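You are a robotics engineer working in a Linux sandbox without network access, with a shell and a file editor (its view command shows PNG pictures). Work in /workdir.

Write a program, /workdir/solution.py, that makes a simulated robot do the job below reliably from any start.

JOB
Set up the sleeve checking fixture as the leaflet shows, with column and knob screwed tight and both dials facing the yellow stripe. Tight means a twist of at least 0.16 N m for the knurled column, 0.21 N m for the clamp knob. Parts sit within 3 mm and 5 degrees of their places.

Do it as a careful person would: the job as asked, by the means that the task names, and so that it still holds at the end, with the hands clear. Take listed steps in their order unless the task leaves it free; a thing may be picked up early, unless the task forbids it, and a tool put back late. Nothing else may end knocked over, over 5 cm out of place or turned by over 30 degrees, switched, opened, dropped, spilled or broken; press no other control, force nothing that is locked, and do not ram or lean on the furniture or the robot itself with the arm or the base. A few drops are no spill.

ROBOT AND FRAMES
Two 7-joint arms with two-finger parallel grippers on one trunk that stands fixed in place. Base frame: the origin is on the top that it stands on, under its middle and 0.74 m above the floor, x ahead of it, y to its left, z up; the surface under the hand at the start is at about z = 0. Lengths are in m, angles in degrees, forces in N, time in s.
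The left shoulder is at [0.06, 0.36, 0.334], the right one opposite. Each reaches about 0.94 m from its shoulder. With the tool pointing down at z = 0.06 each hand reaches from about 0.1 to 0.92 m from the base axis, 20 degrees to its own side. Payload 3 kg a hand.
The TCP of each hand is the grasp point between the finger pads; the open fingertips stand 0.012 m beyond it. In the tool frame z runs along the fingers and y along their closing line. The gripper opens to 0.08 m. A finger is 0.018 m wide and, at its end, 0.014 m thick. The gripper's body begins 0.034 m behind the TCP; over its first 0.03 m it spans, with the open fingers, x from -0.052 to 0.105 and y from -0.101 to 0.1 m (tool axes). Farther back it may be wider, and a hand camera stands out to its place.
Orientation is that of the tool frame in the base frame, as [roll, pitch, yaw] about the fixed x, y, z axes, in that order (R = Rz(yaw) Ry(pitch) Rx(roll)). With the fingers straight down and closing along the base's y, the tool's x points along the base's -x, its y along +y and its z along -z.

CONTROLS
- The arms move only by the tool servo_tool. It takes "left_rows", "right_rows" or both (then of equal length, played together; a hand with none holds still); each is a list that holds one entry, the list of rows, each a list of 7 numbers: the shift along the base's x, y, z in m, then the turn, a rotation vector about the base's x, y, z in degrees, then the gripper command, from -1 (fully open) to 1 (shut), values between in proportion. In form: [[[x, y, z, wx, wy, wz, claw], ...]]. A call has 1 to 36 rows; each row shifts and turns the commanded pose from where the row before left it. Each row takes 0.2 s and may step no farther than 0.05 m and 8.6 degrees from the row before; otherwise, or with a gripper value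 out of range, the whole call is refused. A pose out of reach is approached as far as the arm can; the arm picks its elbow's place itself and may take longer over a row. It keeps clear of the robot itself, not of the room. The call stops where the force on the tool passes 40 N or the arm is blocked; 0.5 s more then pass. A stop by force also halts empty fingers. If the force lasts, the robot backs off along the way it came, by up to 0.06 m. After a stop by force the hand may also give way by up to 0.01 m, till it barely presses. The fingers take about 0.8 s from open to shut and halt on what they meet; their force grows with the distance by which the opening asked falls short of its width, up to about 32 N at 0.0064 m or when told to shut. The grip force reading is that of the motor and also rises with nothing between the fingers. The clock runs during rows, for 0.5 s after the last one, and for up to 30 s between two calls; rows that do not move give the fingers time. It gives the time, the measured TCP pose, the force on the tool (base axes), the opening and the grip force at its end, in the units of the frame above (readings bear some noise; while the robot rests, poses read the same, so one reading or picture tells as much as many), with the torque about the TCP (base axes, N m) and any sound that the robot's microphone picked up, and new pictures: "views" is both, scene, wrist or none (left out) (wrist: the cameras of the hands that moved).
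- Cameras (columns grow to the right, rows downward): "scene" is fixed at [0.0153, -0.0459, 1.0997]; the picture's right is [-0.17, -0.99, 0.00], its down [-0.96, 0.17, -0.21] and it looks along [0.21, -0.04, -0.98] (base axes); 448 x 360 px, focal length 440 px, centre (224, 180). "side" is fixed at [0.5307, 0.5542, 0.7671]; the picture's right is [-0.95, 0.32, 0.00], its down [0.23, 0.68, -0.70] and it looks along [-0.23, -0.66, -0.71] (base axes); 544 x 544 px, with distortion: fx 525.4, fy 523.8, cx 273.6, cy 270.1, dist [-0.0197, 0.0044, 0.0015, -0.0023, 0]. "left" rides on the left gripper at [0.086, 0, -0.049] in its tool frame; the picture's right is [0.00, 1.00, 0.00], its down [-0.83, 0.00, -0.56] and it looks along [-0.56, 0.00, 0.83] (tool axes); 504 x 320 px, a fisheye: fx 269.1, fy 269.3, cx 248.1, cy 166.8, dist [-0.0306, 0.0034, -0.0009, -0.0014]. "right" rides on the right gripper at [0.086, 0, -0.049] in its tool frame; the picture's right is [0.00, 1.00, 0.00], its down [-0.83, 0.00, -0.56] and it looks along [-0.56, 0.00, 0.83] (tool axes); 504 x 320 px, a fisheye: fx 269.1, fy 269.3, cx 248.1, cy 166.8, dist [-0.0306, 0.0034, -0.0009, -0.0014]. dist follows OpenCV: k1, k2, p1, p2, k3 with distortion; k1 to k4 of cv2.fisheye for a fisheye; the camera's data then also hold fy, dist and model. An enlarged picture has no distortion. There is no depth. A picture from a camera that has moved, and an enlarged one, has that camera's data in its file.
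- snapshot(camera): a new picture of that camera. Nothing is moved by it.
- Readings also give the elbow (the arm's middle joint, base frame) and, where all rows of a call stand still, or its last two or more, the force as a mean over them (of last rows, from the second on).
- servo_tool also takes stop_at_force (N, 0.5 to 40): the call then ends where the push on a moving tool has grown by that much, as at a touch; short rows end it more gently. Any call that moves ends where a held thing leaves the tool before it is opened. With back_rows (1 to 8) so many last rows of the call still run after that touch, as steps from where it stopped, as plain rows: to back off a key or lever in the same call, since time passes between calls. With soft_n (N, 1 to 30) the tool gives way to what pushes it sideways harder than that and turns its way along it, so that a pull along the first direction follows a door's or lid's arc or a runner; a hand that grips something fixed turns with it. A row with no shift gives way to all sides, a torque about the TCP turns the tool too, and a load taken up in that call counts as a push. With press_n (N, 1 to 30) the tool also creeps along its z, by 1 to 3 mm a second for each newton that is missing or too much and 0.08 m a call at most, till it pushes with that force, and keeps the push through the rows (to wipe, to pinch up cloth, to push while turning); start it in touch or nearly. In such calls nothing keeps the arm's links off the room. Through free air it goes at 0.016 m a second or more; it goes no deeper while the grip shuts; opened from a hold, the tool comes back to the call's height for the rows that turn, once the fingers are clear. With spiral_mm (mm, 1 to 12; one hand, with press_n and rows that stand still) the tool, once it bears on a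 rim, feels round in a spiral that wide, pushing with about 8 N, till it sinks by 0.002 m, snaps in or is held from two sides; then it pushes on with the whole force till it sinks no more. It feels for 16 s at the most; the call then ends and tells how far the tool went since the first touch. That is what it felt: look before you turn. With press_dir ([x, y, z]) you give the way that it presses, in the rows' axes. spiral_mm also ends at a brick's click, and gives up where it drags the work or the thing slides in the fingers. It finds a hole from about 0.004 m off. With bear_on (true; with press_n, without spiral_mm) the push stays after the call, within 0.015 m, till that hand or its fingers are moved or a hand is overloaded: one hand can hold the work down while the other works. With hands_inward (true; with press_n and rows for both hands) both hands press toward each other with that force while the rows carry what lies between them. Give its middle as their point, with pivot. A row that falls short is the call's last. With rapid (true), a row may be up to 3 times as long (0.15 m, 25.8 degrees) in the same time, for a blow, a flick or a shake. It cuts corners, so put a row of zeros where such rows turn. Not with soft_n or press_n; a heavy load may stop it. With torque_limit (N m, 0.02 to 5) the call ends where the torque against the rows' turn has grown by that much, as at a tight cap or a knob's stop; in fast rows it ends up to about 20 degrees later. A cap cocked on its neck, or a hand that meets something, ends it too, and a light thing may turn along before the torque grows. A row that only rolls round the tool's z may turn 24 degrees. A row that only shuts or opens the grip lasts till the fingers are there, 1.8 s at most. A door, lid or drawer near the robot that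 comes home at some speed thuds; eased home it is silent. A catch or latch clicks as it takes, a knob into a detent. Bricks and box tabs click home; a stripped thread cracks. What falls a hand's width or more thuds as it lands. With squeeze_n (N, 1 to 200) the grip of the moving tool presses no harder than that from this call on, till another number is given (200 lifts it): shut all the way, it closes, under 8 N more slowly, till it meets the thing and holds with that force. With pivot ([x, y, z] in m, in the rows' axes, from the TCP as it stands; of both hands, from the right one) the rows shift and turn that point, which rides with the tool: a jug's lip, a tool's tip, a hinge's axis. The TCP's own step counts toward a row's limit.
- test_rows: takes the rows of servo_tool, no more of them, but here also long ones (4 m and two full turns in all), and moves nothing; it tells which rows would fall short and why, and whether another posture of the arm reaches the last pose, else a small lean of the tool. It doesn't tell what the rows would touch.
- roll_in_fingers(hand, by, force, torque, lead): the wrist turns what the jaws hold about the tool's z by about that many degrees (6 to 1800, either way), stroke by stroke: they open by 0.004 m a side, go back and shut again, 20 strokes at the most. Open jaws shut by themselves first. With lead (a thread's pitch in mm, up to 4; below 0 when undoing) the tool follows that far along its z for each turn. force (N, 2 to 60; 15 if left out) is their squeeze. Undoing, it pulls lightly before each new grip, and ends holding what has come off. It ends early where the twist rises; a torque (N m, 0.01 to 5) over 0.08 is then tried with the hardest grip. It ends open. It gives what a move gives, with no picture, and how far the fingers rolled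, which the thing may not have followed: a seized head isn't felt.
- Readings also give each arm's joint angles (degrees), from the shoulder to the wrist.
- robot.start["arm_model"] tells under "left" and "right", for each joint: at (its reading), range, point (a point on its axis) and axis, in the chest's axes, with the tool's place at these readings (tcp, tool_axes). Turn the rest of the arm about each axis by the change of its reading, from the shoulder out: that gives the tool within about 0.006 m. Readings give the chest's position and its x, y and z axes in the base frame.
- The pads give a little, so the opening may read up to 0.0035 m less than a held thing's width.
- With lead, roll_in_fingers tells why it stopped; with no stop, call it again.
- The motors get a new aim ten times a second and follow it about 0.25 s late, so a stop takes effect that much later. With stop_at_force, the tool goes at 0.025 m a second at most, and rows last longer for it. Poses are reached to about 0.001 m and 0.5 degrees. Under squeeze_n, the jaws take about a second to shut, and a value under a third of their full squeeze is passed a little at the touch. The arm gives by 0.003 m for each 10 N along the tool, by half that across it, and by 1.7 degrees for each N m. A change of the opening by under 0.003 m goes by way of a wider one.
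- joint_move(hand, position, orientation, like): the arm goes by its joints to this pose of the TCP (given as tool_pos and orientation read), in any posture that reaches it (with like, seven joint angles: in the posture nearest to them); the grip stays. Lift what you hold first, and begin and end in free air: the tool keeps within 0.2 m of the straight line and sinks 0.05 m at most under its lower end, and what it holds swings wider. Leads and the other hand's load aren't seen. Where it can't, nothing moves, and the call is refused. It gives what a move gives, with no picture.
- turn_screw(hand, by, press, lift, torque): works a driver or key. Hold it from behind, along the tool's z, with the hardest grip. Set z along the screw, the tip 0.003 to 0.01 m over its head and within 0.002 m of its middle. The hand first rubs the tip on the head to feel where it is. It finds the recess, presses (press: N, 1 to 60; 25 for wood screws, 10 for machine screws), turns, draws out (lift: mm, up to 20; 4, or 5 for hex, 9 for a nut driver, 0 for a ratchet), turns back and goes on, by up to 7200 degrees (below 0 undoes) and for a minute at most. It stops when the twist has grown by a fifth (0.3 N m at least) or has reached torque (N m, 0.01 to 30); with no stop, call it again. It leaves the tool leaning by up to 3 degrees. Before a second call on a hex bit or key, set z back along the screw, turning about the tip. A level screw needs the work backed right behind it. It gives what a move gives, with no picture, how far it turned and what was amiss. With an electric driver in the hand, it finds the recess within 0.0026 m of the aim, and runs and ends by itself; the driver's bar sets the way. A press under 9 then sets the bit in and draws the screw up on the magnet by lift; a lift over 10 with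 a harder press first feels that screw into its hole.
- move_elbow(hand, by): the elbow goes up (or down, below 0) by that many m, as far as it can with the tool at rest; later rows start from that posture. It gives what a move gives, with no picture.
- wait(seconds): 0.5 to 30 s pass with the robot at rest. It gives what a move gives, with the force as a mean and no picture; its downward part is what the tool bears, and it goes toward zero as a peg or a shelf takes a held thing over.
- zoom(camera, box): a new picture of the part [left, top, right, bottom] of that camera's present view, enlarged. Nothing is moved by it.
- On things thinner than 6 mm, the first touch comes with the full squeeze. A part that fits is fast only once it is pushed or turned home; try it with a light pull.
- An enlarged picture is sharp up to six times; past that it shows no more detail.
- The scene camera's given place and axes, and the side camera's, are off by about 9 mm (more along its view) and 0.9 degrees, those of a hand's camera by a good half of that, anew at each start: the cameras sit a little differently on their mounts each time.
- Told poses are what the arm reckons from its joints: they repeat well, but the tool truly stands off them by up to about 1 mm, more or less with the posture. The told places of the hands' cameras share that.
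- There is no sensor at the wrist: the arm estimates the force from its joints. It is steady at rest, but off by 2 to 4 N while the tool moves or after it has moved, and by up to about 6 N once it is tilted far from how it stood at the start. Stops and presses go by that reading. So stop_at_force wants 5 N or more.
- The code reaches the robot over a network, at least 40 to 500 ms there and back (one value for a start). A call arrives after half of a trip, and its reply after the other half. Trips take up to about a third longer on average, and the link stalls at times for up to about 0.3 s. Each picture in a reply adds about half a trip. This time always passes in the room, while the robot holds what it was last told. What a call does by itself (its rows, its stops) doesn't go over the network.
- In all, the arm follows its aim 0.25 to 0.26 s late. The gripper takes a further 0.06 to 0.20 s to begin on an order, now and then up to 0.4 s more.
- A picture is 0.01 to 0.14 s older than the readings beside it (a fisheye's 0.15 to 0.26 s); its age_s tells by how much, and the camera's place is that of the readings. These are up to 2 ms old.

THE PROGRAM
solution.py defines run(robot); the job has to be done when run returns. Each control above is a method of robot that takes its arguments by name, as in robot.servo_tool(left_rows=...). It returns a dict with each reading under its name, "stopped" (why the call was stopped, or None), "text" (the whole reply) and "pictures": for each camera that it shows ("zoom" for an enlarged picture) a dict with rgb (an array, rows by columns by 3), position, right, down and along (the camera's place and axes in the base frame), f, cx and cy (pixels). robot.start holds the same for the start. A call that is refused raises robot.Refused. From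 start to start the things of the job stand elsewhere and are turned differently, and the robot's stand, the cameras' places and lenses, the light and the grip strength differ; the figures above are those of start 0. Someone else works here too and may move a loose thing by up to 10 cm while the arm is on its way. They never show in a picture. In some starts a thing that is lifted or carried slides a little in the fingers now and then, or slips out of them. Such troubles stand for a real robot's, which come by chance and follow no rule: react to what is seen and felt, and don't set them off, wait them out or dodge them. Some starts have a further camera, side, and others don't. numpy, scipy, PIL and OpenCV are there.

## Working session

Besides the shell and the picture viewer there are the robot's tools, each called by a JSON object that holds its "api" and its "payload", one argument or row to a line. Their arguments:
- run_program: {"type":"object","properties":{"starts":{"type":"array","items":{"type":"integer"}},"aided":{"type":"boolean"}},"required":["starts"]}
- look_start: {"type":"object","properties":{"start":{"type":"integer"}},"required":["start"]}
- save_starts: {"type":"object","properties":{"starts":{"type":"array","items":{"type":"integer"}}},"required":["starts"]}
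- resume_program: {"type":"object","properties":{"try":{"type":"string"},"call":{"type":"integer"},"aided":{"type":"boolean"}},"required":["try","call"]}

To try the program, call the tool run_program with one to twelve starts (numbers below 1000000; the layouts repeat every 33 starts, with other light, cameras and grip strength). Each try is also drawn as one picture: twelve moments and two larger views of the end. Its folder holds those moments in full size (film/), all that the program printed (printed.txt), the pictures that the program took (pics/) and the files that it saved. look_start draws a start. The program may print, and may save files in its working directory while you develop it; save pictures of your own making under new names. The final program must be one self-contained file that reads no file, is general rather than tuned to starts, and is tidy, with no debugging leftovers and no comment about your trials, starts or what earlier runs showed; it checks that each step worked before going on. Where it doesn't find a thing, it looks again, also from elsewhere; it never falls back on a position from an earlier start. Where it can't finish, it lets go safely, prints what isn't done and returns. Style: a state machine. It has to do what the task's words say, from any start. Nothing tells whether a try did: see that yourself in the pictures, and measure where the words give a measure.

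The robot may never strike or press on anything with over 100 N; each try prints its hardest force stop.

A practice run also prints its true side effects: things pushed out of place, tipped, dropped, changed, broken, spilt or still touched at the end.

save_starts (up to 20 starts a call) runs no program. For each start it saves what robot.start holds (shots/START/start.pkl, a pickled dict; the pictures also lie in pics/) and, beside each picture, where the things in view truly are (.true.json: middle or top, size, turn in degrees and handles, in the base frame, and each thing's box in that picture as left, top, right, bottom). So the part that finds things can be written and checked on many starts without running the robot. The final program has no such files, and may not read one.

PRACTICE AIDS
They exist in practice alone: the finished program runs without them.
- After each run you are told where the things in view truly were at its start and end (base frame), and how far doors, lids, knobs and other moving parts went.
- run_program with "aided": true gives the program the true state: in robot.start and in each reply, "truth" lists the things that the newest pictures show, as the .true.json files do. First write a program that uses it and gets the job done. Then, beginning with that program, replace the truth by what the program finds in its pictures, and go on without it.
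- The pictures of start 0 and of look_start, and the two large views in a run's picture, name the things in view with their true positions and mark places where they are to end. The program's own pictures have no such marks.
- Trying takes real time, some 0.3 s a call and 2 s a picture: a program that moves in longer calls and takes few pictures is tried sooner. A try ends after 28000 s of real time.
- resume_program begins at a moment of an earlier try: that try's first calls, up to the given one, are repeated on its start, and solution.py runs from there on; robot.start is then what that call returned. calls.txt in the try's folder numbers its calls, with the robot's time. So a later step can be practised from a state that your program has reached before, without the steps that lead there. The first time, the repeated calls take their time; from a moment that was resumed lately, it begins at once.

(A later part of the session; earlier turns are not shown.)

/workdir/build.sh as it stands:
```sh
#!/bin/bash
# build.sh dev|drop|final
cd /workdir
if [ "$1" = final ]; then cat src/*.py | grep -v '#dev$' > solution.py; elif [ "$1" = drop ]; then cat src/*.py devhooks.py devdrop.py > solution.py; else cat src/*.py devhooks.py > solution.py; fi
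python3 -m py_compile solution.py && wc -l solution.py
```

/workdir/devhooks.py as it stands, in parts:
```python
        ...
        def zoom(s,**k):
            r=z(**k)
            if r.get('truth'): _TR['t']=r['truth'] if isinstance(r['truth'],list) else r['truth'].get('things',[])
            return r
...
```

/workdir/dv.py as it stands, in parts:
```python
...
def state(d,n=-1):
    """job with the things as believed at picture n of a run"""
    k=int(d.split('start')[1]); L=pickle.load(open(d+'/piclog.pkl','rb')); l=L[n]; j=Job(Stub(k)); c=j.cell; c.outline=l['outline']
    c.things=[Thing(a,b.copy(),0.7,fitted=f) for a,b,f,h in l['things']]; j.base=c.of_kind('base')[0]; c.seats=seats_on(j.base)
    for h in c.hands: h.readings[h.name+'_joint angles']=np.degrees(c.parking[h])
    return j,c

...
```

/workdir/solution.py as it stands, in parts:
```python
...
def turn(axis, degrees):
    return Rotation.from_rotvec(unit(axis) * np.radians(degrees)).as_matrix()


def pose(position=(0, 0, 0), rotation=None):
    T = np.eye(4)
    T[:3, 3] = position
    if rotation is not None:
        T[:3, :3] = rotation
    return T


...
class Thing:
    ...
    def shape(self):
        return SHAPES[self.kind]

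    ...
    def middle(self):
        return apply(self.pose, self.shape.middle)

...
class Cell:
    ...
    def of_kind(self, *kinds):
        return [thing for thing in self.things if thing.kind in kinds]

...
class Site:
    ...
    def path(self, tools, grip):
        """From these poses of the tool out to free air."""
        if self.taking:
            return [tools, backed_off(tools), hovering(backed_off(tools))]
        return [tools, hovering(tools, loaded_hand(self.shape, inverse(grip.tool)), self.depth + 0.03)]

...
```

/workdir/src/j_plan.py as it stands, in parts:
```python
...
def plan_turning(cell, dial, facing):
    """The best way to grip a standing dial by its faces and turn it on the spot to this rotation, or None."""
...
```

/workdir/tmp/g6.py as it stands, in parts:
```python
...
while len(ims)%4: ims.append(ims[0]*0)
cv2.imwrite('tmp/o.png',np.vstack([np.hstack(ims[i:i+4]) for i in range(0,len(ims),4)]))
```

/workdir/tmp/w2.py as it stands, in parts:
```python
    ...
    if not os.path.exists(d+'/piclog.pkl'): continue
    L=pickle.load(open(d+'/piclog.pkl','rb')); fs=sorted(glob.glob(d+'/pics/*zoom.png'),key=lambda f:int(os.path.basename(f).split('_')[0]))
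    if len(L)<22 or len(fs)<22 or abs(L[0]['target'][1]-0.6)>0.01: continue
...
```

```bash
cd /workdir && export PYTHONPATH=.:$PYTHONPATH OMP_NUM_THREADS=1 OPENBLAS_NUM_THREADS=1; sed -n 445,475p src/j_plan.py; cat > tmp/g10.py <<'E'
from dv import *
for d in ('runs/052_start346','runs/052_start393'):
    j,c=state(d,-1)
    for dial in c.of_kind('dial'):
        dial.pose=dial.pose@pose(np.zeros(3),turn(Z,40)); t0=time.time()
        o=plan_turning(c,dial,j.base.pose[:3,:3]); print(d,dial.fitted,dial.middle.round(3),o and (o[0].hand.name,round(o[0].cost,1),round(o[2]),o[0].taking[2,3].round(3)),round(time.time()-t0,1))
        dial.pose=dial.pose@pose(np.zeros(3),turn(Z,-40))
E
python tmp/g10.py; ./build.sh final; awk 'length>120' solution.py; grep -n "#dev\| log(\|TRUTH\|CLOCK\|open(\|pickle" solution.py | head; python -c "import ast;ast.parse(open('solution.py').read())"; diff bak/solution_050_final.py solution.py | grep -c '^[<>]'; cp -r src bak/src_1550; cp solution.py bak/solution_053_final.py
```

```text
def plan_leaving(cell, hand, site):
    """The tool's pose for leaving the held part at this site, held as it now is, or None."""
    grip = Grip(inverse(hand.hold), hand.held_width, 0.0, 0.0)
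    turns = np.linalg.norm(rotation_vector((site.poses @ grip.tool)[:, :3, :3] @ hand.tool[:3, :3].T), axis=1)
    return site.best_way(grip, site.reach(hand, [grip], cell.obstacles(hand)) + 3 * turns)[1]


def plan_turning(cell, dial, facing):
    """The best way to grip a standing dial by its faces and turn it on the spot to this rotation, or None."""
    source = taking_site(cell, dial)
    others = cell.solids(but=[dial])
    short_way = np.degrees(rotation_vector(facing @ dial.pose[:3, :3].T)[2])
    long_way = short_way - 360 * np.sign(short_way)
    families = [family for family in GRIPS["dial"] if family[0].width < 0.03 and family[0].tilt == 0]
    moves = []
    for hand, family, degrees in itertools.product(cell.hands, families, (short_way, long_way)):
        for grip in family[:6]:
            tools = np.array([dial.pose @ pose(rotation=turn(Z, part * degrees)) @ grip.tool
                              for part in np.linspace(1, 0, 9)])
            path = [*tools[:-1, None], *source.path(tools[-1:], grip)]
            cost = stances(hand, path, cell.obstacles(hand))[1]
            cost += tightness(others, tools, grip.width + 6 * MM, raised).max()
            cost, taking, opening = source.best_way(grip, cost + grip.cost + abs(degrees) / 90 + cell.is_parked(hand))
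            if taking is not None:
                moves.append((Move(hand, grip, taking, opening, source, tools[0], cost), path, degrees))
                break
    return min(moves, key=lambda option: option[0].cost, default=None)
runs/052_start346 True [0.339 0.197 0.11 ] ('right', np.float64(1.4), -40, np.float64(0.139)) 1.7
runs/052_start346 True [0.339 0.144 0.11 ] ('right', np.float64(1.5), -41, np.float64(0.139)) 1.7
runs/052_start393 True [0.339 0.097 0.11 ] ('right', np.float64(1.4), -40, np.float64(0.139)) 2.5
runs/052_start393 True [0.339 0.044 0.11 ] ('right', np.float64(1.4), -40, np.float64(0.139)) 3.5
2896 solution.py
135
```

{"api": "run_program", "payload": {
  "starts": [401,403,406,409,410,413,418,420,423,426,428,433]
}}

```text
start 401: the program ran to its end; ended at 1932 s after 966 calls; force stops 0; side effects: none; picture: runs/053_start401/film.png
truly, at the start (base frame, m): rest button middle [0.179, 0.507, 0.012], turned 66.0 degrees; rest button middle [0.191, 0.401, 0.012], turned -70.0 degrees; rest button middle [0.497, 0.576, 0.012], turned 139.0 degrees; centring spigot middle [0.467, 0.391, 0.017], turned 118.0 degrees; guide pillar middle [0.345, 0.5, 0.05], turned -90.0 degrees; master sleeve middle [0.22, 0.065, 0.015], turned -143.0 degrees; gauge bridge middle [0.269, -0.311, 0.011], turned 111.0 degrees; thick washer middle [0.426, -0.288, 0.01], turned -173.0 degrees; stem bush middle [0.385, 0.287, 0.016], turned 131.0 degrees; dial gauge middle [0.233, -0.132, 0.017], turned -167.0 degrees; stem bush middle [0.393, 0.635, 0.01], turned 52.0 degrees; dial gauge middle [0.152, -0.186, 0.009], turned -84.0 degrees; knurled column middle [0.22, 0.196, 0.045], turned 9.0 degrees; clamp knob middle [0.462,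 0.098, 0.01], turned 4.0 degrees; gauge parts board middle [0.347, -0.154, 0.024], turned -96.0 degrees; fixture leaflet middle [0.613, 0.198, 0.133], turned -90.0 degrees
truly, at the end (base frame, m): rest button middle [0.354, 0.194, 0.021], turned 49.0 degrees; rest button middle [0.312, 0.17, 0.021], turned -100.0 degrees; rest button middle [0.354, 0.146, 0.021], turned -85.0 degrees; centring spigot middle [0.34, 0.17, 0.026], turned -166.0 degrees; guide pillar middle [0.34, 0.094, 0.053], turned -168.0 degrees; master sleeve middle [0.34, 0.171, 0.048], turned -54.0 degrees; gauge bridge middle [0.34, 0.17, 0.086], turned -90.0 degrees; thick washer middle [0.34, 0.246, 0.096], turned 16.0 degrees; stem bush middle [0.34, 0.197, 0.091], turned 124.0 degrees; dial gauge middle [0.34, 0.196, 0.11], turned -90.0 degrees; stem bush middle [0.339, 0.144, 0.091], turned -111.0 degrees; dial gauge middle [0.339, 0.144, 0.11], turned -90.0 degrees; knurled column middle [0.34, 0.246, 0.067], turned 9.0 degrees; clamp knob middle [0.34, 0.246, 0.11], turned 56.0 degrees; pin block middle [0.34, 0.45, 0.01], turned -90.0 degrees
Setback in state TAKE: the bush slipped out of the fingers
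The fixture is set up.

start 403: the program ran to its end; ended at 1884 s after 1004 calls; force stops 0; side effects: none; picture: runs/053_start403/film.png
truly, at the start (base frame, m): rest button middle [0.26, 0.293, 0.007], turned -89.0 degrees; rest button middle [0.434, 0.201, 0.012], turned -151.0 degrees; rest button middle [0.171, 0.408, 0.012], turned 28.0 degrees; centring spigot middle [0.446, 0.115, 0.017], turned 37.0 degrees; guide pillar middle [0.345, 0.5, 0.05], turned -90.0 degrees; master sleeve middle [0.423, -0.009, 0.023], turned -112.0 degrees; gauge bridge middle [0.205, -0.088, 0.006], turned -89.0 degrees; thick washer middle [0.525, -0.206, 0.004], turned 66.0 degrees; stem bush middle [0.526, 0.422, 0.01], turned 10.0 degrees; dial gauge middle [0.394, -0.179, 0.024], turned 93.0 degrees; stem bush middle [0.474, 0.254, 0.01], turned -18.0 degrees; dial gauge middle [0.253, -0.297, 0.009], turned -101.0 degrees; knurled column middle [0.555, -0.121, 0.045], turned 133.0 degrees; clamp knob middle [0.418, -0.303, 0.01], turned 38.0 degrees; fixture leaflet middle [0.614, 0.17, 0.133], turned -90.0 degrees; pin block middle [0.34, 0.45, 0.01], turned -90.0 degrees
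truly, at the end (base frame, m): rest button middle [0.354, 0.146, 0.021], turned -80.0 degrees; rest button middle [0.312, 0.17, 0.021], turned 62.0 degrees; rest button middle [0.354, 0.194, 0.021], turned -47.0 degrees; centring spigot middle [0.34, 0.17, 0.026], turned 81.0 degrees; guide pillar middle [0.34, 0.094, 0.053], turned -165.0 degrees; master sleeve middle [0.34, 0.17, 0.048], turned -83.0 degrees; gauge bridge middle [0.34, 0.17, 0.086], turned -90.0 degrees; thick washer middle [0.34, 0.245, 0.096], turned 3.0 degrees; stem bush middle [0.34, 0.144, 0.091], turned -51.0 degrees; dial gauge middle [0.341, 0.197, 0.11], turned -90.0 degrees; stem bush middle [0.34, 0.197, 0.091], turned 54.0 degrees; dial gauge middle [0.34, 0.144, 0.11], turned -90.0 degrees; knurled column middle [0.34, 0.246, 0.067], turned 178.0 degrees; clamp knob middle [0.34, 0.246, 0.11], turned 55.0 degrees; pin block middle [0.34, 0.45, 0.01], turned -90.0 degrees
Setback in state TAKE: the sleeve slipped out of the fingers
The fixture is set up.

start 406: the program ran to its end; ended at 2188 s after 965 calls; force stops 0; side effects: none; picture: runs/053_start406/film.png
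truly, at the start (base frame, m): rest button middle [0.542, 0.307, 0.012], turned -92.0 degrees; rest button middle [0.485, 0.328, 0.012], turned 44.0 degrees; rest button middle [0.304, -0.156, 0.018], turned 136.0 degrees; centring spigot middle [0.308, 0.377, 0.019], turned 180.0 degrees; guide pillar middle [0.345, 0.3, 0.05], turned -90.0 degrees; master sleeve middle [0.454, -0.179, 0.019], turned 82.0 degrees; gauge bridge middle [0.267, -0.495, 0.006], turned 164.0 degrees; thick washer middle [0.418, -0.437, 0.012], turned 91.0 degrees; stem bush middle [0.447, 0.123, 0.01], turned 126.0 degrees; dial gauge middle [0.44, -0.059, 0.009], turned -155.0 degrees; stem bush middle [0.097, 0.157, 0.01], turned 66.0 degrees; dial gauge middle [0.239, -0.374, 0.029], turned -25.0 degrees; knurled column middle [0.188, -0.056, 0.045], turned -102.0 degrees; clamp knob middle [0.53, -0.329, 0.01], turned 135.0 degrees; fixture leaflet middle [0.607, -0.011, 0.133], turned -91.0 degrees; gauge parts board middle [0.345, -0.325, 0.024], turned -90.0 degrees
truly, at the end (base frame, m): rest button middle [0.354, -0.006, 0.021], turned -51.0 degrees; rest button middle [0.354, -0.054, 0.021], turned 122.0 degrees; rest button middle [0.312, -0.03, 0.021], turned -119.0 degrees; centring spigot middle [0.34, -0.03, 0.026], turned 157.0 degrees; guide pillar middle [0.34, -0.106, 0.053], turned 104.0 degrees; master sleeve middle [0.341, -0.03, 0.048], turned -11.0 degrees; gauge bridge middle [0.339, -0.03, 0.086], turned 90.0 degrees; thick washer middle [0.34, 0.046, 0.096], turned -136.0 degrees; stem bush middle [0.339, -0.003, 0.091], turned -98.0 degrees; dial gauge middle [0.34, -0.057, 0.11], turned -90.0 degrees; stem bush middle [0.34, -0.057, 0.091], turned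 127.0 degrees; dial gauge middle [0.339, -0.003, 0.11], turned -90.0 degrees; knurled column middle [0.34, 0.046, 0.067], turned 138.0 degrees; clamp knob middle [0.34, 0.046, 0.11], turned -135.0 degrees
Setback in state CARRY: the button slipped out of the fingers
The fixture is set up.

start 409: the program ran to its end; ended at 2229 s after 897 calls; force stops 0; side effects: none; picture: runs/053_start409/film.png
truly, at the start (base frame, m): rest button middle [0.432, 0.173, 0.012], turned -163.0 degrees; rest button middle [0.156, 0.076, 0.012], turned -67.0 degrees; rest button middle [0.269, 0.071, 0.012], turned 70.0 degrees; centring spigot middle [0.42, 0.217, 0.019], turned 4.0 degrees; guide pillar middle [0.341, 0.39, 0.05], turned -85.0 degrees; master sleeve middle [0.398, -0.221, 0.023], turned -16.0 degrees; gauge bridge middle [0.198, -0.081, 0.006], turned -129.0 degrees; thick washer middle [0.447, 0.099, 0.004], turned -103.0 degrees; stem bush middle [0.483, 0.238, 0.01], turned 2.0 degrees; dial gauge middle [0.242, -0.238, 0.013], turned 29.0 degrees; stem bush middle [0.323, 0.456, 0.01], turned 86.0 degrees; dial gauge middle [0.314, -0.165, 0.017], turned -71.0 degrees; knurled column middle [0.086, -0.222, 0.045], turned -63.0 degrees; clamp knob middle [0.397, -0.322, 0.018], turned -86.0 degrees; gauge parts board middle [0.375, -0.27, 0.024], turned -92.0 degrees; fixture leaflet middle [0.614, 0.07, 0.133], turned -90.0 degrees
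truly, at the end (base frame, m): rest button middle [0.354, 0.094, 0.021], turned 96.0 degrees; rest button middle [0.354, 0.046, 0.021], turned -22.0 degrees; rest button middle [0.312, 0.07, 0.021], turned -48.0 degrees; centring spigot middle [0.34, 0.07, 0.026], turned 173.0 degrees; guide pillar middle [0.34, -0.006, 0.053], turned 139.0 degrees; master sleeve middle [0.34, 0.07, 0.048], turned -31.0 degrees; gauge bridge middle [0.339, 0.07, 0.086], turned -90.0 degrees; thick washer middle [0.339, 0.146, 0.096], turned 135.0 degrees; stem bush middle [0.339, 0.097, 0.091], turned -75.0 degrees; dial gauge middle [0.34, 0.043, 0.11], turned -90.0 degrees; stem bush middle [0.339, 0.043, 0.091], turned -35.0 degrees; dial gauge middle [0.339, 0.097, 0.11], turned -90.0 degrees; knurled column middle [0.34, 0.146, 0.067], turned 132.0 degrees; clamp knob middle [0.34, 0.146, 0.11], turned 3.0 degrees
The fixture is set up.

start 410: the program ran to its end; ended at 2004 s after 963 calls; force stops 0; side effects: none; picture: runs/053_start410/film.png
truly, at the start (base frame, m): rest button middle [0.224, 0.312, 0.012], turned -47.0 degrees; rest button middle [0.19, 0.116, 0.012], turned 51.0 degrees; rest button middle [0.223, 0.1, 0.012], turned 7.0 degrees; centring spigot middle [0.087, 0.137, 0.017], turned 106.0 degrees; guide pillar middle [0.365, 0.383, 0.05], turned -90.0 degrees; master sleeve middle [0.246, -0.401, 0.015], turned -91.0 degrees; gauge bridge middle [0.137, -0.14, 0.015], turned 6.0 degrees; thick washer middle [0.453, -0.373, 0.004], turned 83.0 degrees; stem bush middle [0.442, 0.185, 0.01], turned -112.0 degrees; dial gauge middle [0.199, -0.064, 0.017], turned 42.0 degrees; stem bush middle [0.336, 0.468, 0.01],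 turned 38.0 degrees; dial gauge middle [0.188, -0.03, 0.024], turned 31.0 degrees; knurled column middle [0.234, 0.048, 0.045], turned -13.0 degrees; clamp knob middle [0.527, -0.223, 0.01], turned 24.0 degrees; fixture leaflet middle [0.614, 0.07, 0.133], turned -90.0 degrees; pin block middle [0.36, 0.333, 0.01], turned -90.0 degrees
truly, at the end (base frame, m): rest button middle [0.354, 0.046, 0.021], turned -2.0 degrees; rest button middle [0.354, 0.094, 0.021], turned -9.0 degrees; rest button middle [0.312, 0.07, 0.021], turned 98.0 degrees; centring spigot middle [0.34, 0.07, 0.026], turned 31.0 degrees; guide pillar middle [0.34, -0.006, 0.053], turned 44.0 degrees; master sleeve middle [0.34, 0.07, 0.048], turned -62.0 degrees; gauge bridge middle [0.339, 0.07, 0.086], turned -90.0 degrees; thick washer middle [0.34, 0.146, 0.096], turned 21.0 degrees; stem bush middle [0.34, 0.096, 0.091], turned 175.0 degrees; dial gauge middle [0.34, 0.096, 0.11], turned -90.0 degrees; stem bush middle [0.34, 0.043, 0.091], turned -24.0 degrees; dial gauge middle [0.34, 0.043, 0.11], turned -90.0 degrees; knurled column middle [0.34, 0.146, 0.067], turned -28.0 degrees; clamp knob middle [0.34, 0.146, 0.11], turned 150.0 degrees
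The fixture is set up.

start 413: the program ran to its end; ended at 3193 s after 1553 calls; force stops 0; side effects: none; picture: runs/053_start413/film.png
truly, at the start (base frame, m): rest button middle [0.136, -0.028, 0.012], turned 111.0 degrees; rest button middle [0.461, 0.057, 0.007], turned 94.0 degrees; rest button middle [0.557, 0.182, 0.012], turned -110.0 degrees; centring spigot middle [0.48, 0.182, 0.017], turned 175.0 degrees; guide pillar middle [0.345, 0.2, 0.05], turned -90.0 degrees; master sleeve middle [0.084, -0.474, 0.015], turned 129.0 degrees; gauge bridge middle [0.228, -0.324, 0.014], turned -168.0 degrees; thick washer middle [0.193, -0.201, 0.004], turned 21.0 degrees; stem bush middle [0.222, -0.058, 0.01], turned 11.0 degrees; dial gauge middle [0.353, -0.265, 0.014], turned 94.0 degrees; stem bush middle [0.148, 0.116, 0.01], turned 77.0 degrees; dial gauge middle [0.526, -0.396, 0.009], turned 33.0 degrees; knurled column middle [0.412, -0.596, 0.013], turned -1.0 degrees; clamp knob middle [0.424, -0.319, 0.018], turned 162.0 degrees; fixture leaflet middle [0.606, -0.1, 0.133], turned -90.0 degrees; gauge parts board middle [0.345, -0.425, 0.024], turned -90.0 degrees
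truly, at the end (base frame, m): rest button middle [0.312, -0.13, 0.021], turned -129.0 degrees; rest button middle [0.354, -0.154, 0.021], turned 40.0 degrees; rest button middle [0.354, -0.105, 0.021], turned -51.0 degrees; centring spigot middle [0.34, -0.13, 0.026], turned 130.0 degrees; guide pillar middle [0.34, -0.206, 0.053], turned 30.0 degrees; master sleeve middle [0.34, -0.13, 0.048], turned -171.0 degrees; gauge bridge middle [0.34, -0.13, 0.086], turned -90.0 degrees; thick washer middle [0.341, -0.054, 0.096], turned -130.0 degrees; stem bush middle [0.34, -0.103, 0.091], turned 131.0 degrees; dial gauge middle [0.341, -0.156, 0.11], turned -90.0 degrees; stem bush middle [0.341, -0.156, 0.091], turned 93.0 degrees; dial gauge middle [0.34, -0.104, 0.11], turned -90.0 degrees; knurled column middle [0.34, -0.054, 0.067], turned 98.0 degrees; clamp knob middle [0.34, -0.054, 0.11], turned -126.0 degrees; gauge parts board middle [0.345, -0.425, 0.024], turned -90.0 degrees
Setback in state TAKE: the button slipped out of the fingers
Setback in state CARRY: the column slipped out of the fingers
The fixture is set up.

start 418: the program ran to its end; ended at 1853 s after 977 calls; force stops 0; side effects: none; picture: runs/053_start418/film.png
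truly, at the start (base frame, m): rest button middle [0.128, 0.183, 0.012], turned 171.0 degrees; rest button middle [0.253, 0.243, 0.012], turned 2.0 degrees; rest button middle [0.046, 0.212, 0.012], turned -41.0 degrees; centring spigot middle [0.392, 0.152, 0.017], turned -81.0 degrees; guide pillar middle [0.324, 0.432, 0.05], turned -98.0 degrees; master sleeve middle [0.109, 0.058, 0.015], turned -116.0 degrees; gauge bridge middle [0.211, -0.299, 0.018], turned 74.0 degrees; thick washer middle [0.167, -0.029, 0.004], turned -176.0 degrees; stem bush middle [0.397, 0.209, 0.01], turned -41.0 degrees; dial gauge middle [0.333, -0.356, 0.012], turned -150.0 degrees; stem bush middle [0.212, 0.244, 0.01], turned -139.0 degrees; dial gauge middle [0.311, -0.132, 0.017], turned 11.0 degrees; knurled column middle [0.26, -0.05, 0.051], turned 103.0 degrees; clamp knob middle [0.328, -0.082, 0.014], turned 20.0 degrees; fixture leaflet middle [0.55, 0.052, 0.133], turned -91.0 degrees; gauge parts board middle [0.296, -0.216, 0.024], turned -89.0 degrees
truly, at the end (base frame, m): rest button middle [0.304, 0.094, 0.021], turned -99.0 degrees; rest button middle [0.262, 0.07, 0.021], turned -9.0 degrees; rest button middle [0.304, 0.046, 0.021], turned -26.0 degrees; centring spigot middle [0.29, 0.07, 0.026], turned 129.0 degrees; guide pillar middle [0.29, -0.006, 0.053], turned -172.0 degrees; master sleeve middle [0.289, 0.07, 0.048], turned 121.0 degrees; gauge bridge middle [0.29, 0.07, 0.086], turned 90.0 degrees; thick washer middle [0.29, 0.145, 0.096], turned 48.0 degrees; stem bush middle [0.291, 0.097, 0.091], turned 34.0 degrees; dial gauge middle [0.29, 0.044, 0.11], turned -90.0 degrees; stem bush middle [0.29, 0.044, 0.091], turned -5.0 degrees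; dial gauge middle [0.291, 0.096, 0.11], turned -90.0 degrees; knurled column middle [0.29, 0.146, 0.067], turned 29.0 degrees; clamp knob middle [0.29, 0.146, 0.11], turned 21.0 degrees
Setback in state TAKE: the sleeve slipped out of the fingers
The fixture is set up.

start 420: the program ran to its end; ended at 2078 s after 993 calls; force stops 0; side effects: none; picture: runs/053_start420/film.png
truly, at the start (base frame, m): rest button middle [0.505, 0.359, 0.012], turned 42.0 degrees; rest button middle [0.251, 0.046, 0.012], turned -70.0 degrees; rest button middle [0.485, 0.198, 0.012], turned -31.0 degrees; centring spigot middle [0.536, 0.307, 0.017], turned 53.0 degrees; guide pillar middle [0.345, 0.3, 0.05], turned -90.0 degrees; master sleeve middle [0.31, -0.535, 0.015], turned -108.0 degrees; gauge bridge middle [0.474, -0.354, 0.014], turned 75.0 degrees; thick washer middle [0.467, -0.344, 0.004], turned 54.0 degrees; stem bush middle [0.133, 0.139, 0.01], turned 32.0 degrees; dial gauge middle [0.458, -0.125, 0.009], turned 23.0 degrees; stem bush middle [0.446, 0.058, 0.01], turned -1.0 degrees; dial gauge middle [0.152, -0.046, 0.009], turned -74.0 degrees; knurled column middle [0.232, -0.301, 0.053], turned 25.0 degrees; clamp knob middle [0.49, -0.112, 0.01], turned 87.0 degrees; fixture leaflet middle [0.614, -0.03, 0.133], turned -90.0 degrees; gauge parts board middle [0.326, -0.321, 0.024], turned -92.0 degrees
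truly, at the end (base frame, m): rest button middle [0.354, -0.054, 0.021], turned -16.0 degrees; rest button middle [0.312, -0.03, 0.021], turned -175.0 degrees; rest button middle [0.354, -0.006, 0.021], turned -165.0 degrees; centring spigot middle [0.34, -0.03, 0.026], turned -157.0 degrees; guide pillar middle [0.34, -0.106, 0.053], turned 105.0 degrees; master sleeve middle [0.34, -0.03, 0.048], turned -19.0 degrees; gauge bridge middle [0.34, -0.03, 0.086], turned 90.0 degrees; thick washer middle [0.34, 0.046, 0.096], turned -38.0 degrees; stem bush middle [0.34, -0.056, 0.091], turned -143.0 degrees; dial gauge middle [0.34, -0.056, 0.11], turned -90.0 degrees; stem bush middle [0.34, -0.004, 0.091], turned -90.0 degrees; dial gauge middle [0.34, -0.004, 0.11], turned -90.0 degrees; knurled column middle [0.34, 0.046, 0.067], turned 40.0 degrees; clamp knob middle [0.34, 0.046, 0.11], turned -160.0 degrees
Setback in state CARRY: the dial slipped out of the fingers
The fixture is set up.

start 423: the program ran to its end; ended at 1905 s after 1000 calls; force stops 0; side effects: none; picture: runs/053_start423/film.png
truly, at the start (base frame, m): rest button middle [0.48, 0.391, 0.012], turned -42.0 degrees; rest button middle [0.458, 0.297, 0.012], turned 148.0 degrees; rest button middle [0.193, 0.055, 0.012], turned 112.0 degrees; centring spigot middle [0.325, 0.434, 0.019], turned 170.0 degrees; guide pillar middle [0.332, 0.352, 0.05], turned -101.0 degrees; master sleeve middle [0.34, -0.202, 0.023], turned -103.0 degrees; gauge bridge middle [0.218, -0.306, 0.014], turned -152.0 degrees; thick washer middle [0.479, -0.423, 0.004], turned 25.0 degrees; stem bush middle [0.519, 0.318, 0.01], turned -123.0 degrees; dial gauge middle [0.423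, 0.124, 0.016], turned 121.0 degrees; stem bush middle [0.159, 0.443, 0.01], turned 176.0 degrees; dial gauge middle [0.172, -0.226, 0.009], turned 19.0 degrees; knurled column middle [0.232, 0.1, 0.045], turned 151.0 degrees; clamp knob middle [0.27, -0.452, 0.01], turned 48.0 degrees; fixture leaflet middle [0.594, 0.029, 0.133], turned -94.0 degrees; pin block middle [0.318, 0.303, 0.01], turned -101.0 degrees
truly, at the end (base frame, m): rest button middle [0.354, 0.044, 0.021], turned -83.0 degrees; rest button middle [0.354, -0.004, 0.021], turned -167.0 degrees; rest button middle [0.312, 0.02, 0.021], turned -98.0 degrees; centring spigot middle [0.34, 0.02, 0.026], turned -83.0 degrees; guide pillar middle [0.34, -0.056, 0.053], turned 4.0 degrees; master sleeve middle [0.34, 0.02, 0.048], turned 2.0 degrees; gauge bridge middle [0.34, 0.02, 0.086], turned 90.0 degrees; thick washer middle [0.34, 0.096, 0.096], turned 173.0 degrees; stem bush middle [0.34, 0.046, 0.091], turned -167.0 degrees; dial gauge middle [0.341, 0.046, 0.11], turned -90.0 degrees; stem bush middle [0.34, -0.007, 0.091], turned 71.0 degrees; dial gauge middle [0.34, -0.007, 0.11], turned -90.0 degrees; knurled column middle [0.34, 0.096, 0.067], turned -119.0 degrees; clamp knob middle [0.34, 0.096, 0.11], turned -40.0 degrees
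The fixture is set up.

start 426: the program ran to its end; ended at 1814 s after 866 calls; force stops 0; side effects: none; picture: runs/053_start426/film.png
truly, at the start (base frame, m): rest button middle [0.144, 0.093, 0.012], turned 107.0 degrees; rest button middle [0.445, 0.082, 0.012], turned -109.0 degrees; rest button middle [0.474, 0.266, 0.012], turned 158.0 degrees; centring spigot middle [0.517, 0.348, 0.017], turned -142.0 degrees; guide pillar middle [0.307, 0.389, 0.05], turned -97.0 degrees; master sleeve middle [0.454, -0.069, 0.015], turned 99.0 degrees; gauge bridge middle [0.159, -0.05, 0.006], turned 179.0 degrees; thick washer middle [0.105, -0.183, 0.004], turned 80.0 degrees; stem bush middle [0.439, 0.12, 0.01], turned -121.0 degrees; dial gauge middle [0.38, -0.399, 0.009], turned 50.0 degrees; stem bush middle [0.197, 0.127, 0.01], turned 81.0 degrees; dial gauge middle [0.349, -0.249, 0.017], turned -157.0 degrees; knurled column middle [0.278, -0.393, 0.013], turned -1.0 degrees; clamp knob middle [0.169, -0.141, 0.01], turned 5.0 degrees; fixture leaflet middle [0.614, 0.07, 0.133], turned -90.0 degrees; gauge parts board middle [0.345, -0.225, 0.024], turned -90.0 degrees
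truly, at the end (base frame, m): rest button middle [0.354, 0.046, 0.021], turned 138.0 degrees; rest button middle [0.312, 0.07, 0.021], turned -136.0 degrees; rest button middle [0.354, 0.094, 0.021], turned -7.0 degrees; centring spigot middle [0.34, 0.07, 0.026], turned 173.0 degrees; guide pillar middle [0.34, -0.006, 0.053], turned -36.0 degrees; master sleeve middle [0.34, 0.069, 0.048], turned -172.0 degrees; gauge bridge middle [0.34, 0.07, 0.086], turned -90.0 degrees; thick washer middle [0.34, 0.145, 0.096], turned 19.0 degrees; stem bush middle [0.34, 0.096, 0.091], turned -24.0 degrees; dial gauge middle [0.34, 0.043, 0.11], turned -90.0 degrees; stem bush middle [0.34, 0.044, 0.091], turned 142.0 degrees; dial gauge middle [0.34, 0.096, 0.11], turned -90.0 degrees; knurled column middle [0.34, 0.146, 0.067], turned 86.0 degrees; clamp knob middle [0.34, 0.146, 0.11], turned -151.0 degrees
The fixture is set up.

start 428: the program ran to its end; ended at 2260 s after 1158 calls; force stops 0; side effects: none; picture: runs/053_start428/film.png
truly, at the start (base frame, m): rest button middle [0.208, 0.295, 0.007], turned -89.0 degrees; rest button middle [0.2, 0.152, 0.012], turned 104.0 degrees; rest button middle [0.166, -0.017, 0.012], turned 131.0 degrees; centring spigot middle [0.36, 0.374, 0.017], turned 168.0 degrees; guide pillar middle [0.331, 0.29, 0.05], turned -90.0 degrees; master sleeve middle [0.415, -0.164, 0.018], turned -38.0 degrees; gauge bridge middle [0.378, -0.497, 0.006], turned -18.0 degrees; thick washer middle [0.462, -0.317, 0.012], turned -7.0 degrees; stem bush middle [0.456, 0.174, 0.01], turned 6.0 degrees; dial gauge middle [0.18, -0.441, 0.016], turned -78.0 degrees; stem bush middle [0.433, -0.013, 0.01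], turned 98.0 degrees; dial gauge middle [0.275, -0.242, 0.025], turned 115.0 degrees; knurled column middle [0.211, 0.023, 0.045], turned 106.0 degrees; clamp knob middle [0.173, -0.359, 0.01], turned 38.0 degrees; fixture leaflet middle [0.603, -0.052, 0.133], turned -91.0 degrees; gauge parts board middle [0.345, -0.325, 0.024], turned -90.0 degrees
truly, at the end (base frame, m): rest button middle [0.354, -0.054, 0.021], turned -156.0 degrees; rest button middle [0.354, -0.006, 0.021], turned -76.0 degrees; rest button middle [0.312, -0.03, 0.021], turned -63.0 degrees; centring spigot middle [0.34, -0.03, 0.026], turned -41.0 degrees; guide pillar middle [0.34, -0.106, 0.053], turned -29.0 degrees; master sleeve middle [0.34, -0.031, 0.048], turned 60.0 degrees; gauge bridge middle [0.34, -0.03, 0.086], turned -90.0 degrees; thick washer middle [0.34, 0.047, 0.096], turned 81.0 degrees; stem bush middle [0.34, -0.056, 0.091], turned -24.0 degrees; dial gauge middle [0.339, -0.056, 0.11], turned -90.0 degrees; stem bush middle [0.34, -0.003, 0.091], turned -173.0 degrees; dial gauge middle [0.34, -0.003, 0.11], turned -90.0 degrees; knurled column middle [0.34, 0.046, 0.067], turned -118.0 degrees; clamp knob middle [0.34, 0.046, 0.11], turned -153.0 degrees
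Setback in state SURVEY: the cameras' views of the base do not agree
The fixture is set up.

start 433: the program ran to its end; ended at 2032 s after 918 calls; force stops 0; side effects: none; picture: runs/053_start433/film.png
truly, at the start (base frame, m): rest button middle [0.476, 0.204, 0.012], turned 136.0 degrees; rest button middle [0.45, 0.052, 0.012], turned -84.0 degrees; rest button middle [0.119, 0.254, 0.012], turned 59.0 degrees; centring spigot middle [0.477, -0.123, 0.017], turned -147.0 degrees; guide pillar middle [0.325, 0.183, 0.05], turned -98.0 degrees; master sleeve middle [0.543, -0.44, 0.015], turned -95.0 degrees; gauge bridge middle [0.185, -0.207, 0.01], turned -61.0 degrees; thick washer middle [0.315, -0.257, 0.01], turned 54.0 degrees; stem bush middle [0.492, 0.253, 0.01], turned -86.0 degrees; dial gauge middle [0.375, -0.405, 0.017], turned -161.0 degrees; stem bush middle [0.215, -0.019, 0.01], turned 169.0 degrees; dial gauge middle [0.272, -0.494, 0.017], turned 7.0 degrees; knurled column middle [0.173, -0.583, 0.045], turned 65.0 degrees; clamp knob middle [0.422, -0.311, 0.018], turned -71.0 degrees; fixture leaflet middle [0.614, -0.13, 0.133], turned -90.0 degrees; gauge parts board middle [0.327, -0.414, 0.024], turned -91.0 degrees
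truly, at the end (base frame, m): rest button middle [0.354, -0.106, 0.021], turned -58.0 degrees; rest button middle [0.312, -0.13, 0.021], turned 51.0 degrees; rest button middle [0.354, -0.154, 0.021], turned 91.0 degrees; centring spigot middle [0.34, -0.13, 0.026], turned -12.0 degrees; guide pillar middle [0.34, -0.206, 0.053], turned -52.0 degrees; master sleeve middle [0.34, -0.13, 0.048], turned -169.0 degrees; gauge bridge middle [0.339, -0.13, 0.086], turned -90.0 degrees; thick washer middle [0.34, -0.054, 0.096], turned 67.0 degrees; stem bush middle [0.34, -0.156, 0.091], turned -130.0 degrees; dial gauge middle [0.339, -0.156, 0.11], turned -90.0 degrees; stem bush middle [0.34, -0.103, 0.091], turned -42.0 degrees; dial gauge middle [0.34, -0.104, 0.11], turned -90.0 degrees; knurled column middle [0.34, -0.054, 0.067], turned -160.0 degrees; clamp knob middle [0.34, -0.054, 0.11], turned 9.0 degrees; gauge parts board middle [0.327, -0.414, 0.024], turned -91.0 degrees
The fixture is set up.
```

```bash
cd /workdir && export PYTHONPATH=.:$PYTHONPATH; python - <<'E'
import cv2,glob,os,numpy as np
ims=[];ends=[]
for d in sorted(glob.glob('runs/053_start*')):
    fs=sorted(glob.glob(d+'/pics/*zoom.png'),key=lambda f:int(os.path.basename(f).split('_')[0]))
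    for f in fs[-3:-1]:
        im=cv2.imread(f); h,w=im.shape[:2]; s=min(h,w); im=cv2.resize(im[(h-s)//2:(h+s)//2,(w-s)//2:(w+s)//2],(300,300),interpolation=cv2.INTER_AREA)
        cv2.putText(im,d[-3:],(3,18),0,0.6,(0,255,255),2); ims.append(im)
    e=cv2.imread(sorted(glob.glob(d+'/film/*.png'))[-1]); e=cv2.resize(e[:,70:570],(450,360)); cv2.putText(e,d[-3:],(3,18),0,0.6,(0,255,255),2); ends.append(e)
cv2.imwrite('tmp/o.png',np.vstack([np.hstack(ims[i:i+6]) for i in range(0,24,6)]))
cv2.imwrite('tmp/o2.png',np.vstack([np.hstack(ends[i:i+4]) for i in range(0,12,4)]))
E
cmp solution.py bak/solution_053_final.py && cmp solution.py runs/053_start401/solution.py && echo same; sed -n 108,125p src/f_hand.py; tail -5 runs/053_start401/trace.txt | cut -c1-300
```

```text
same
    def tighten(self):
        """Grips what stands between the open fingers and turns it on as hard as they can; returns the twist it bore."""
        opening, lacking = self.opening, 110 - self.arm.roll_left(self.posture)
        if lacking > 0:
            self.slide(self.tool @ pose(rotation=turn(Z, -lacking)), twist=20)
        self.set_opening(0.0, squeeze_n=200)
        self.play([np.r_[0, 0, 0, 0, 0, -4]] * 12)
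        loaded = self.twists(14)
        self.set_opening(opening)
        idle = self.twists(8)
        log('    tighten', round(np.mean(sorted(loaded)[-6:]) - np.mean(idle), 2), loaded, idle)  #dev
        return np.mean(sorted(loaded)[-6:]) - np.mean(idle)

    def swing(self, q):
        """Goes to a posture by the joints or, if that is refused and the way is short, by the tool. Else False."""
        goal = self.arm.chain(q[None])[2][0]
        orientation = Rotation.from_matrix(goal[:3, :3]).as_euler("xyz", degrees=True)
        try:
tail: cannot open 'runs/053_start401/trace.txt' for reading: No such file or directory
```

View /workdir/tmp/o.png

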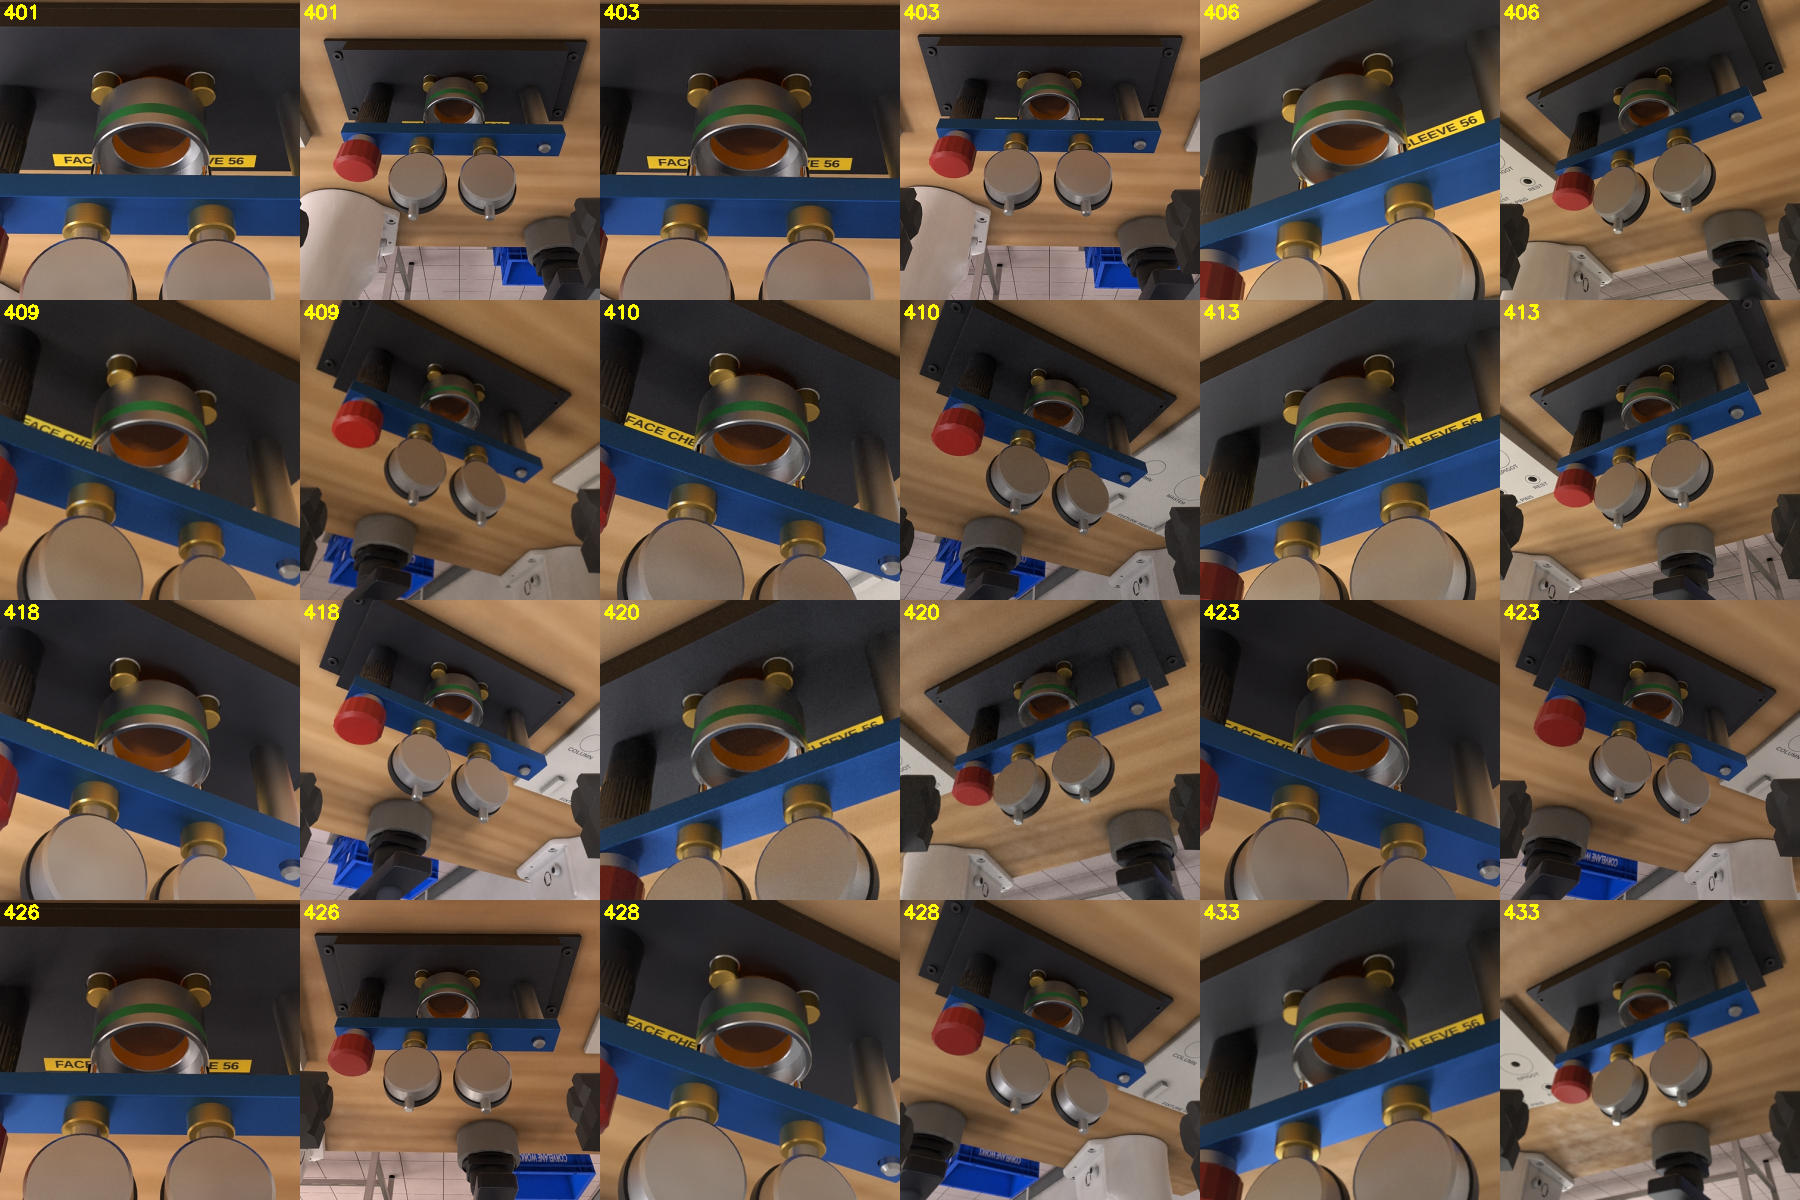

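View /workdir/tmp/o2.png

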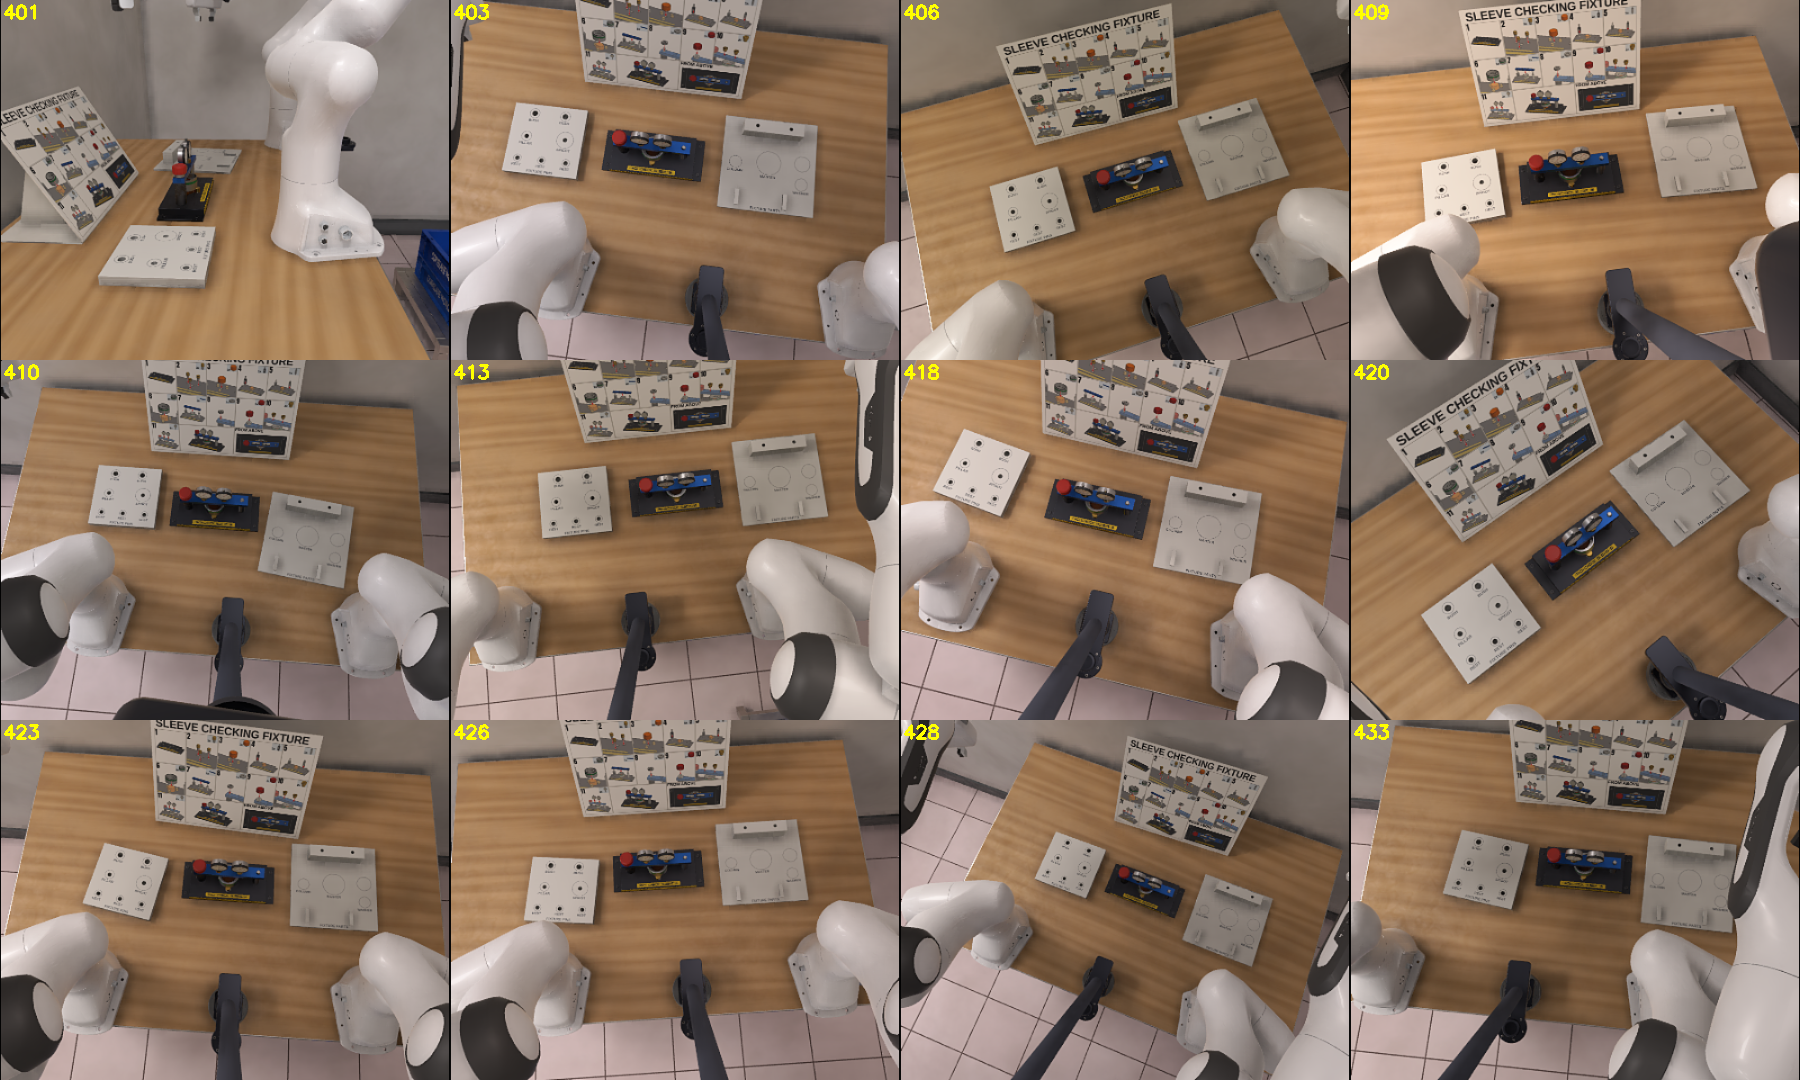

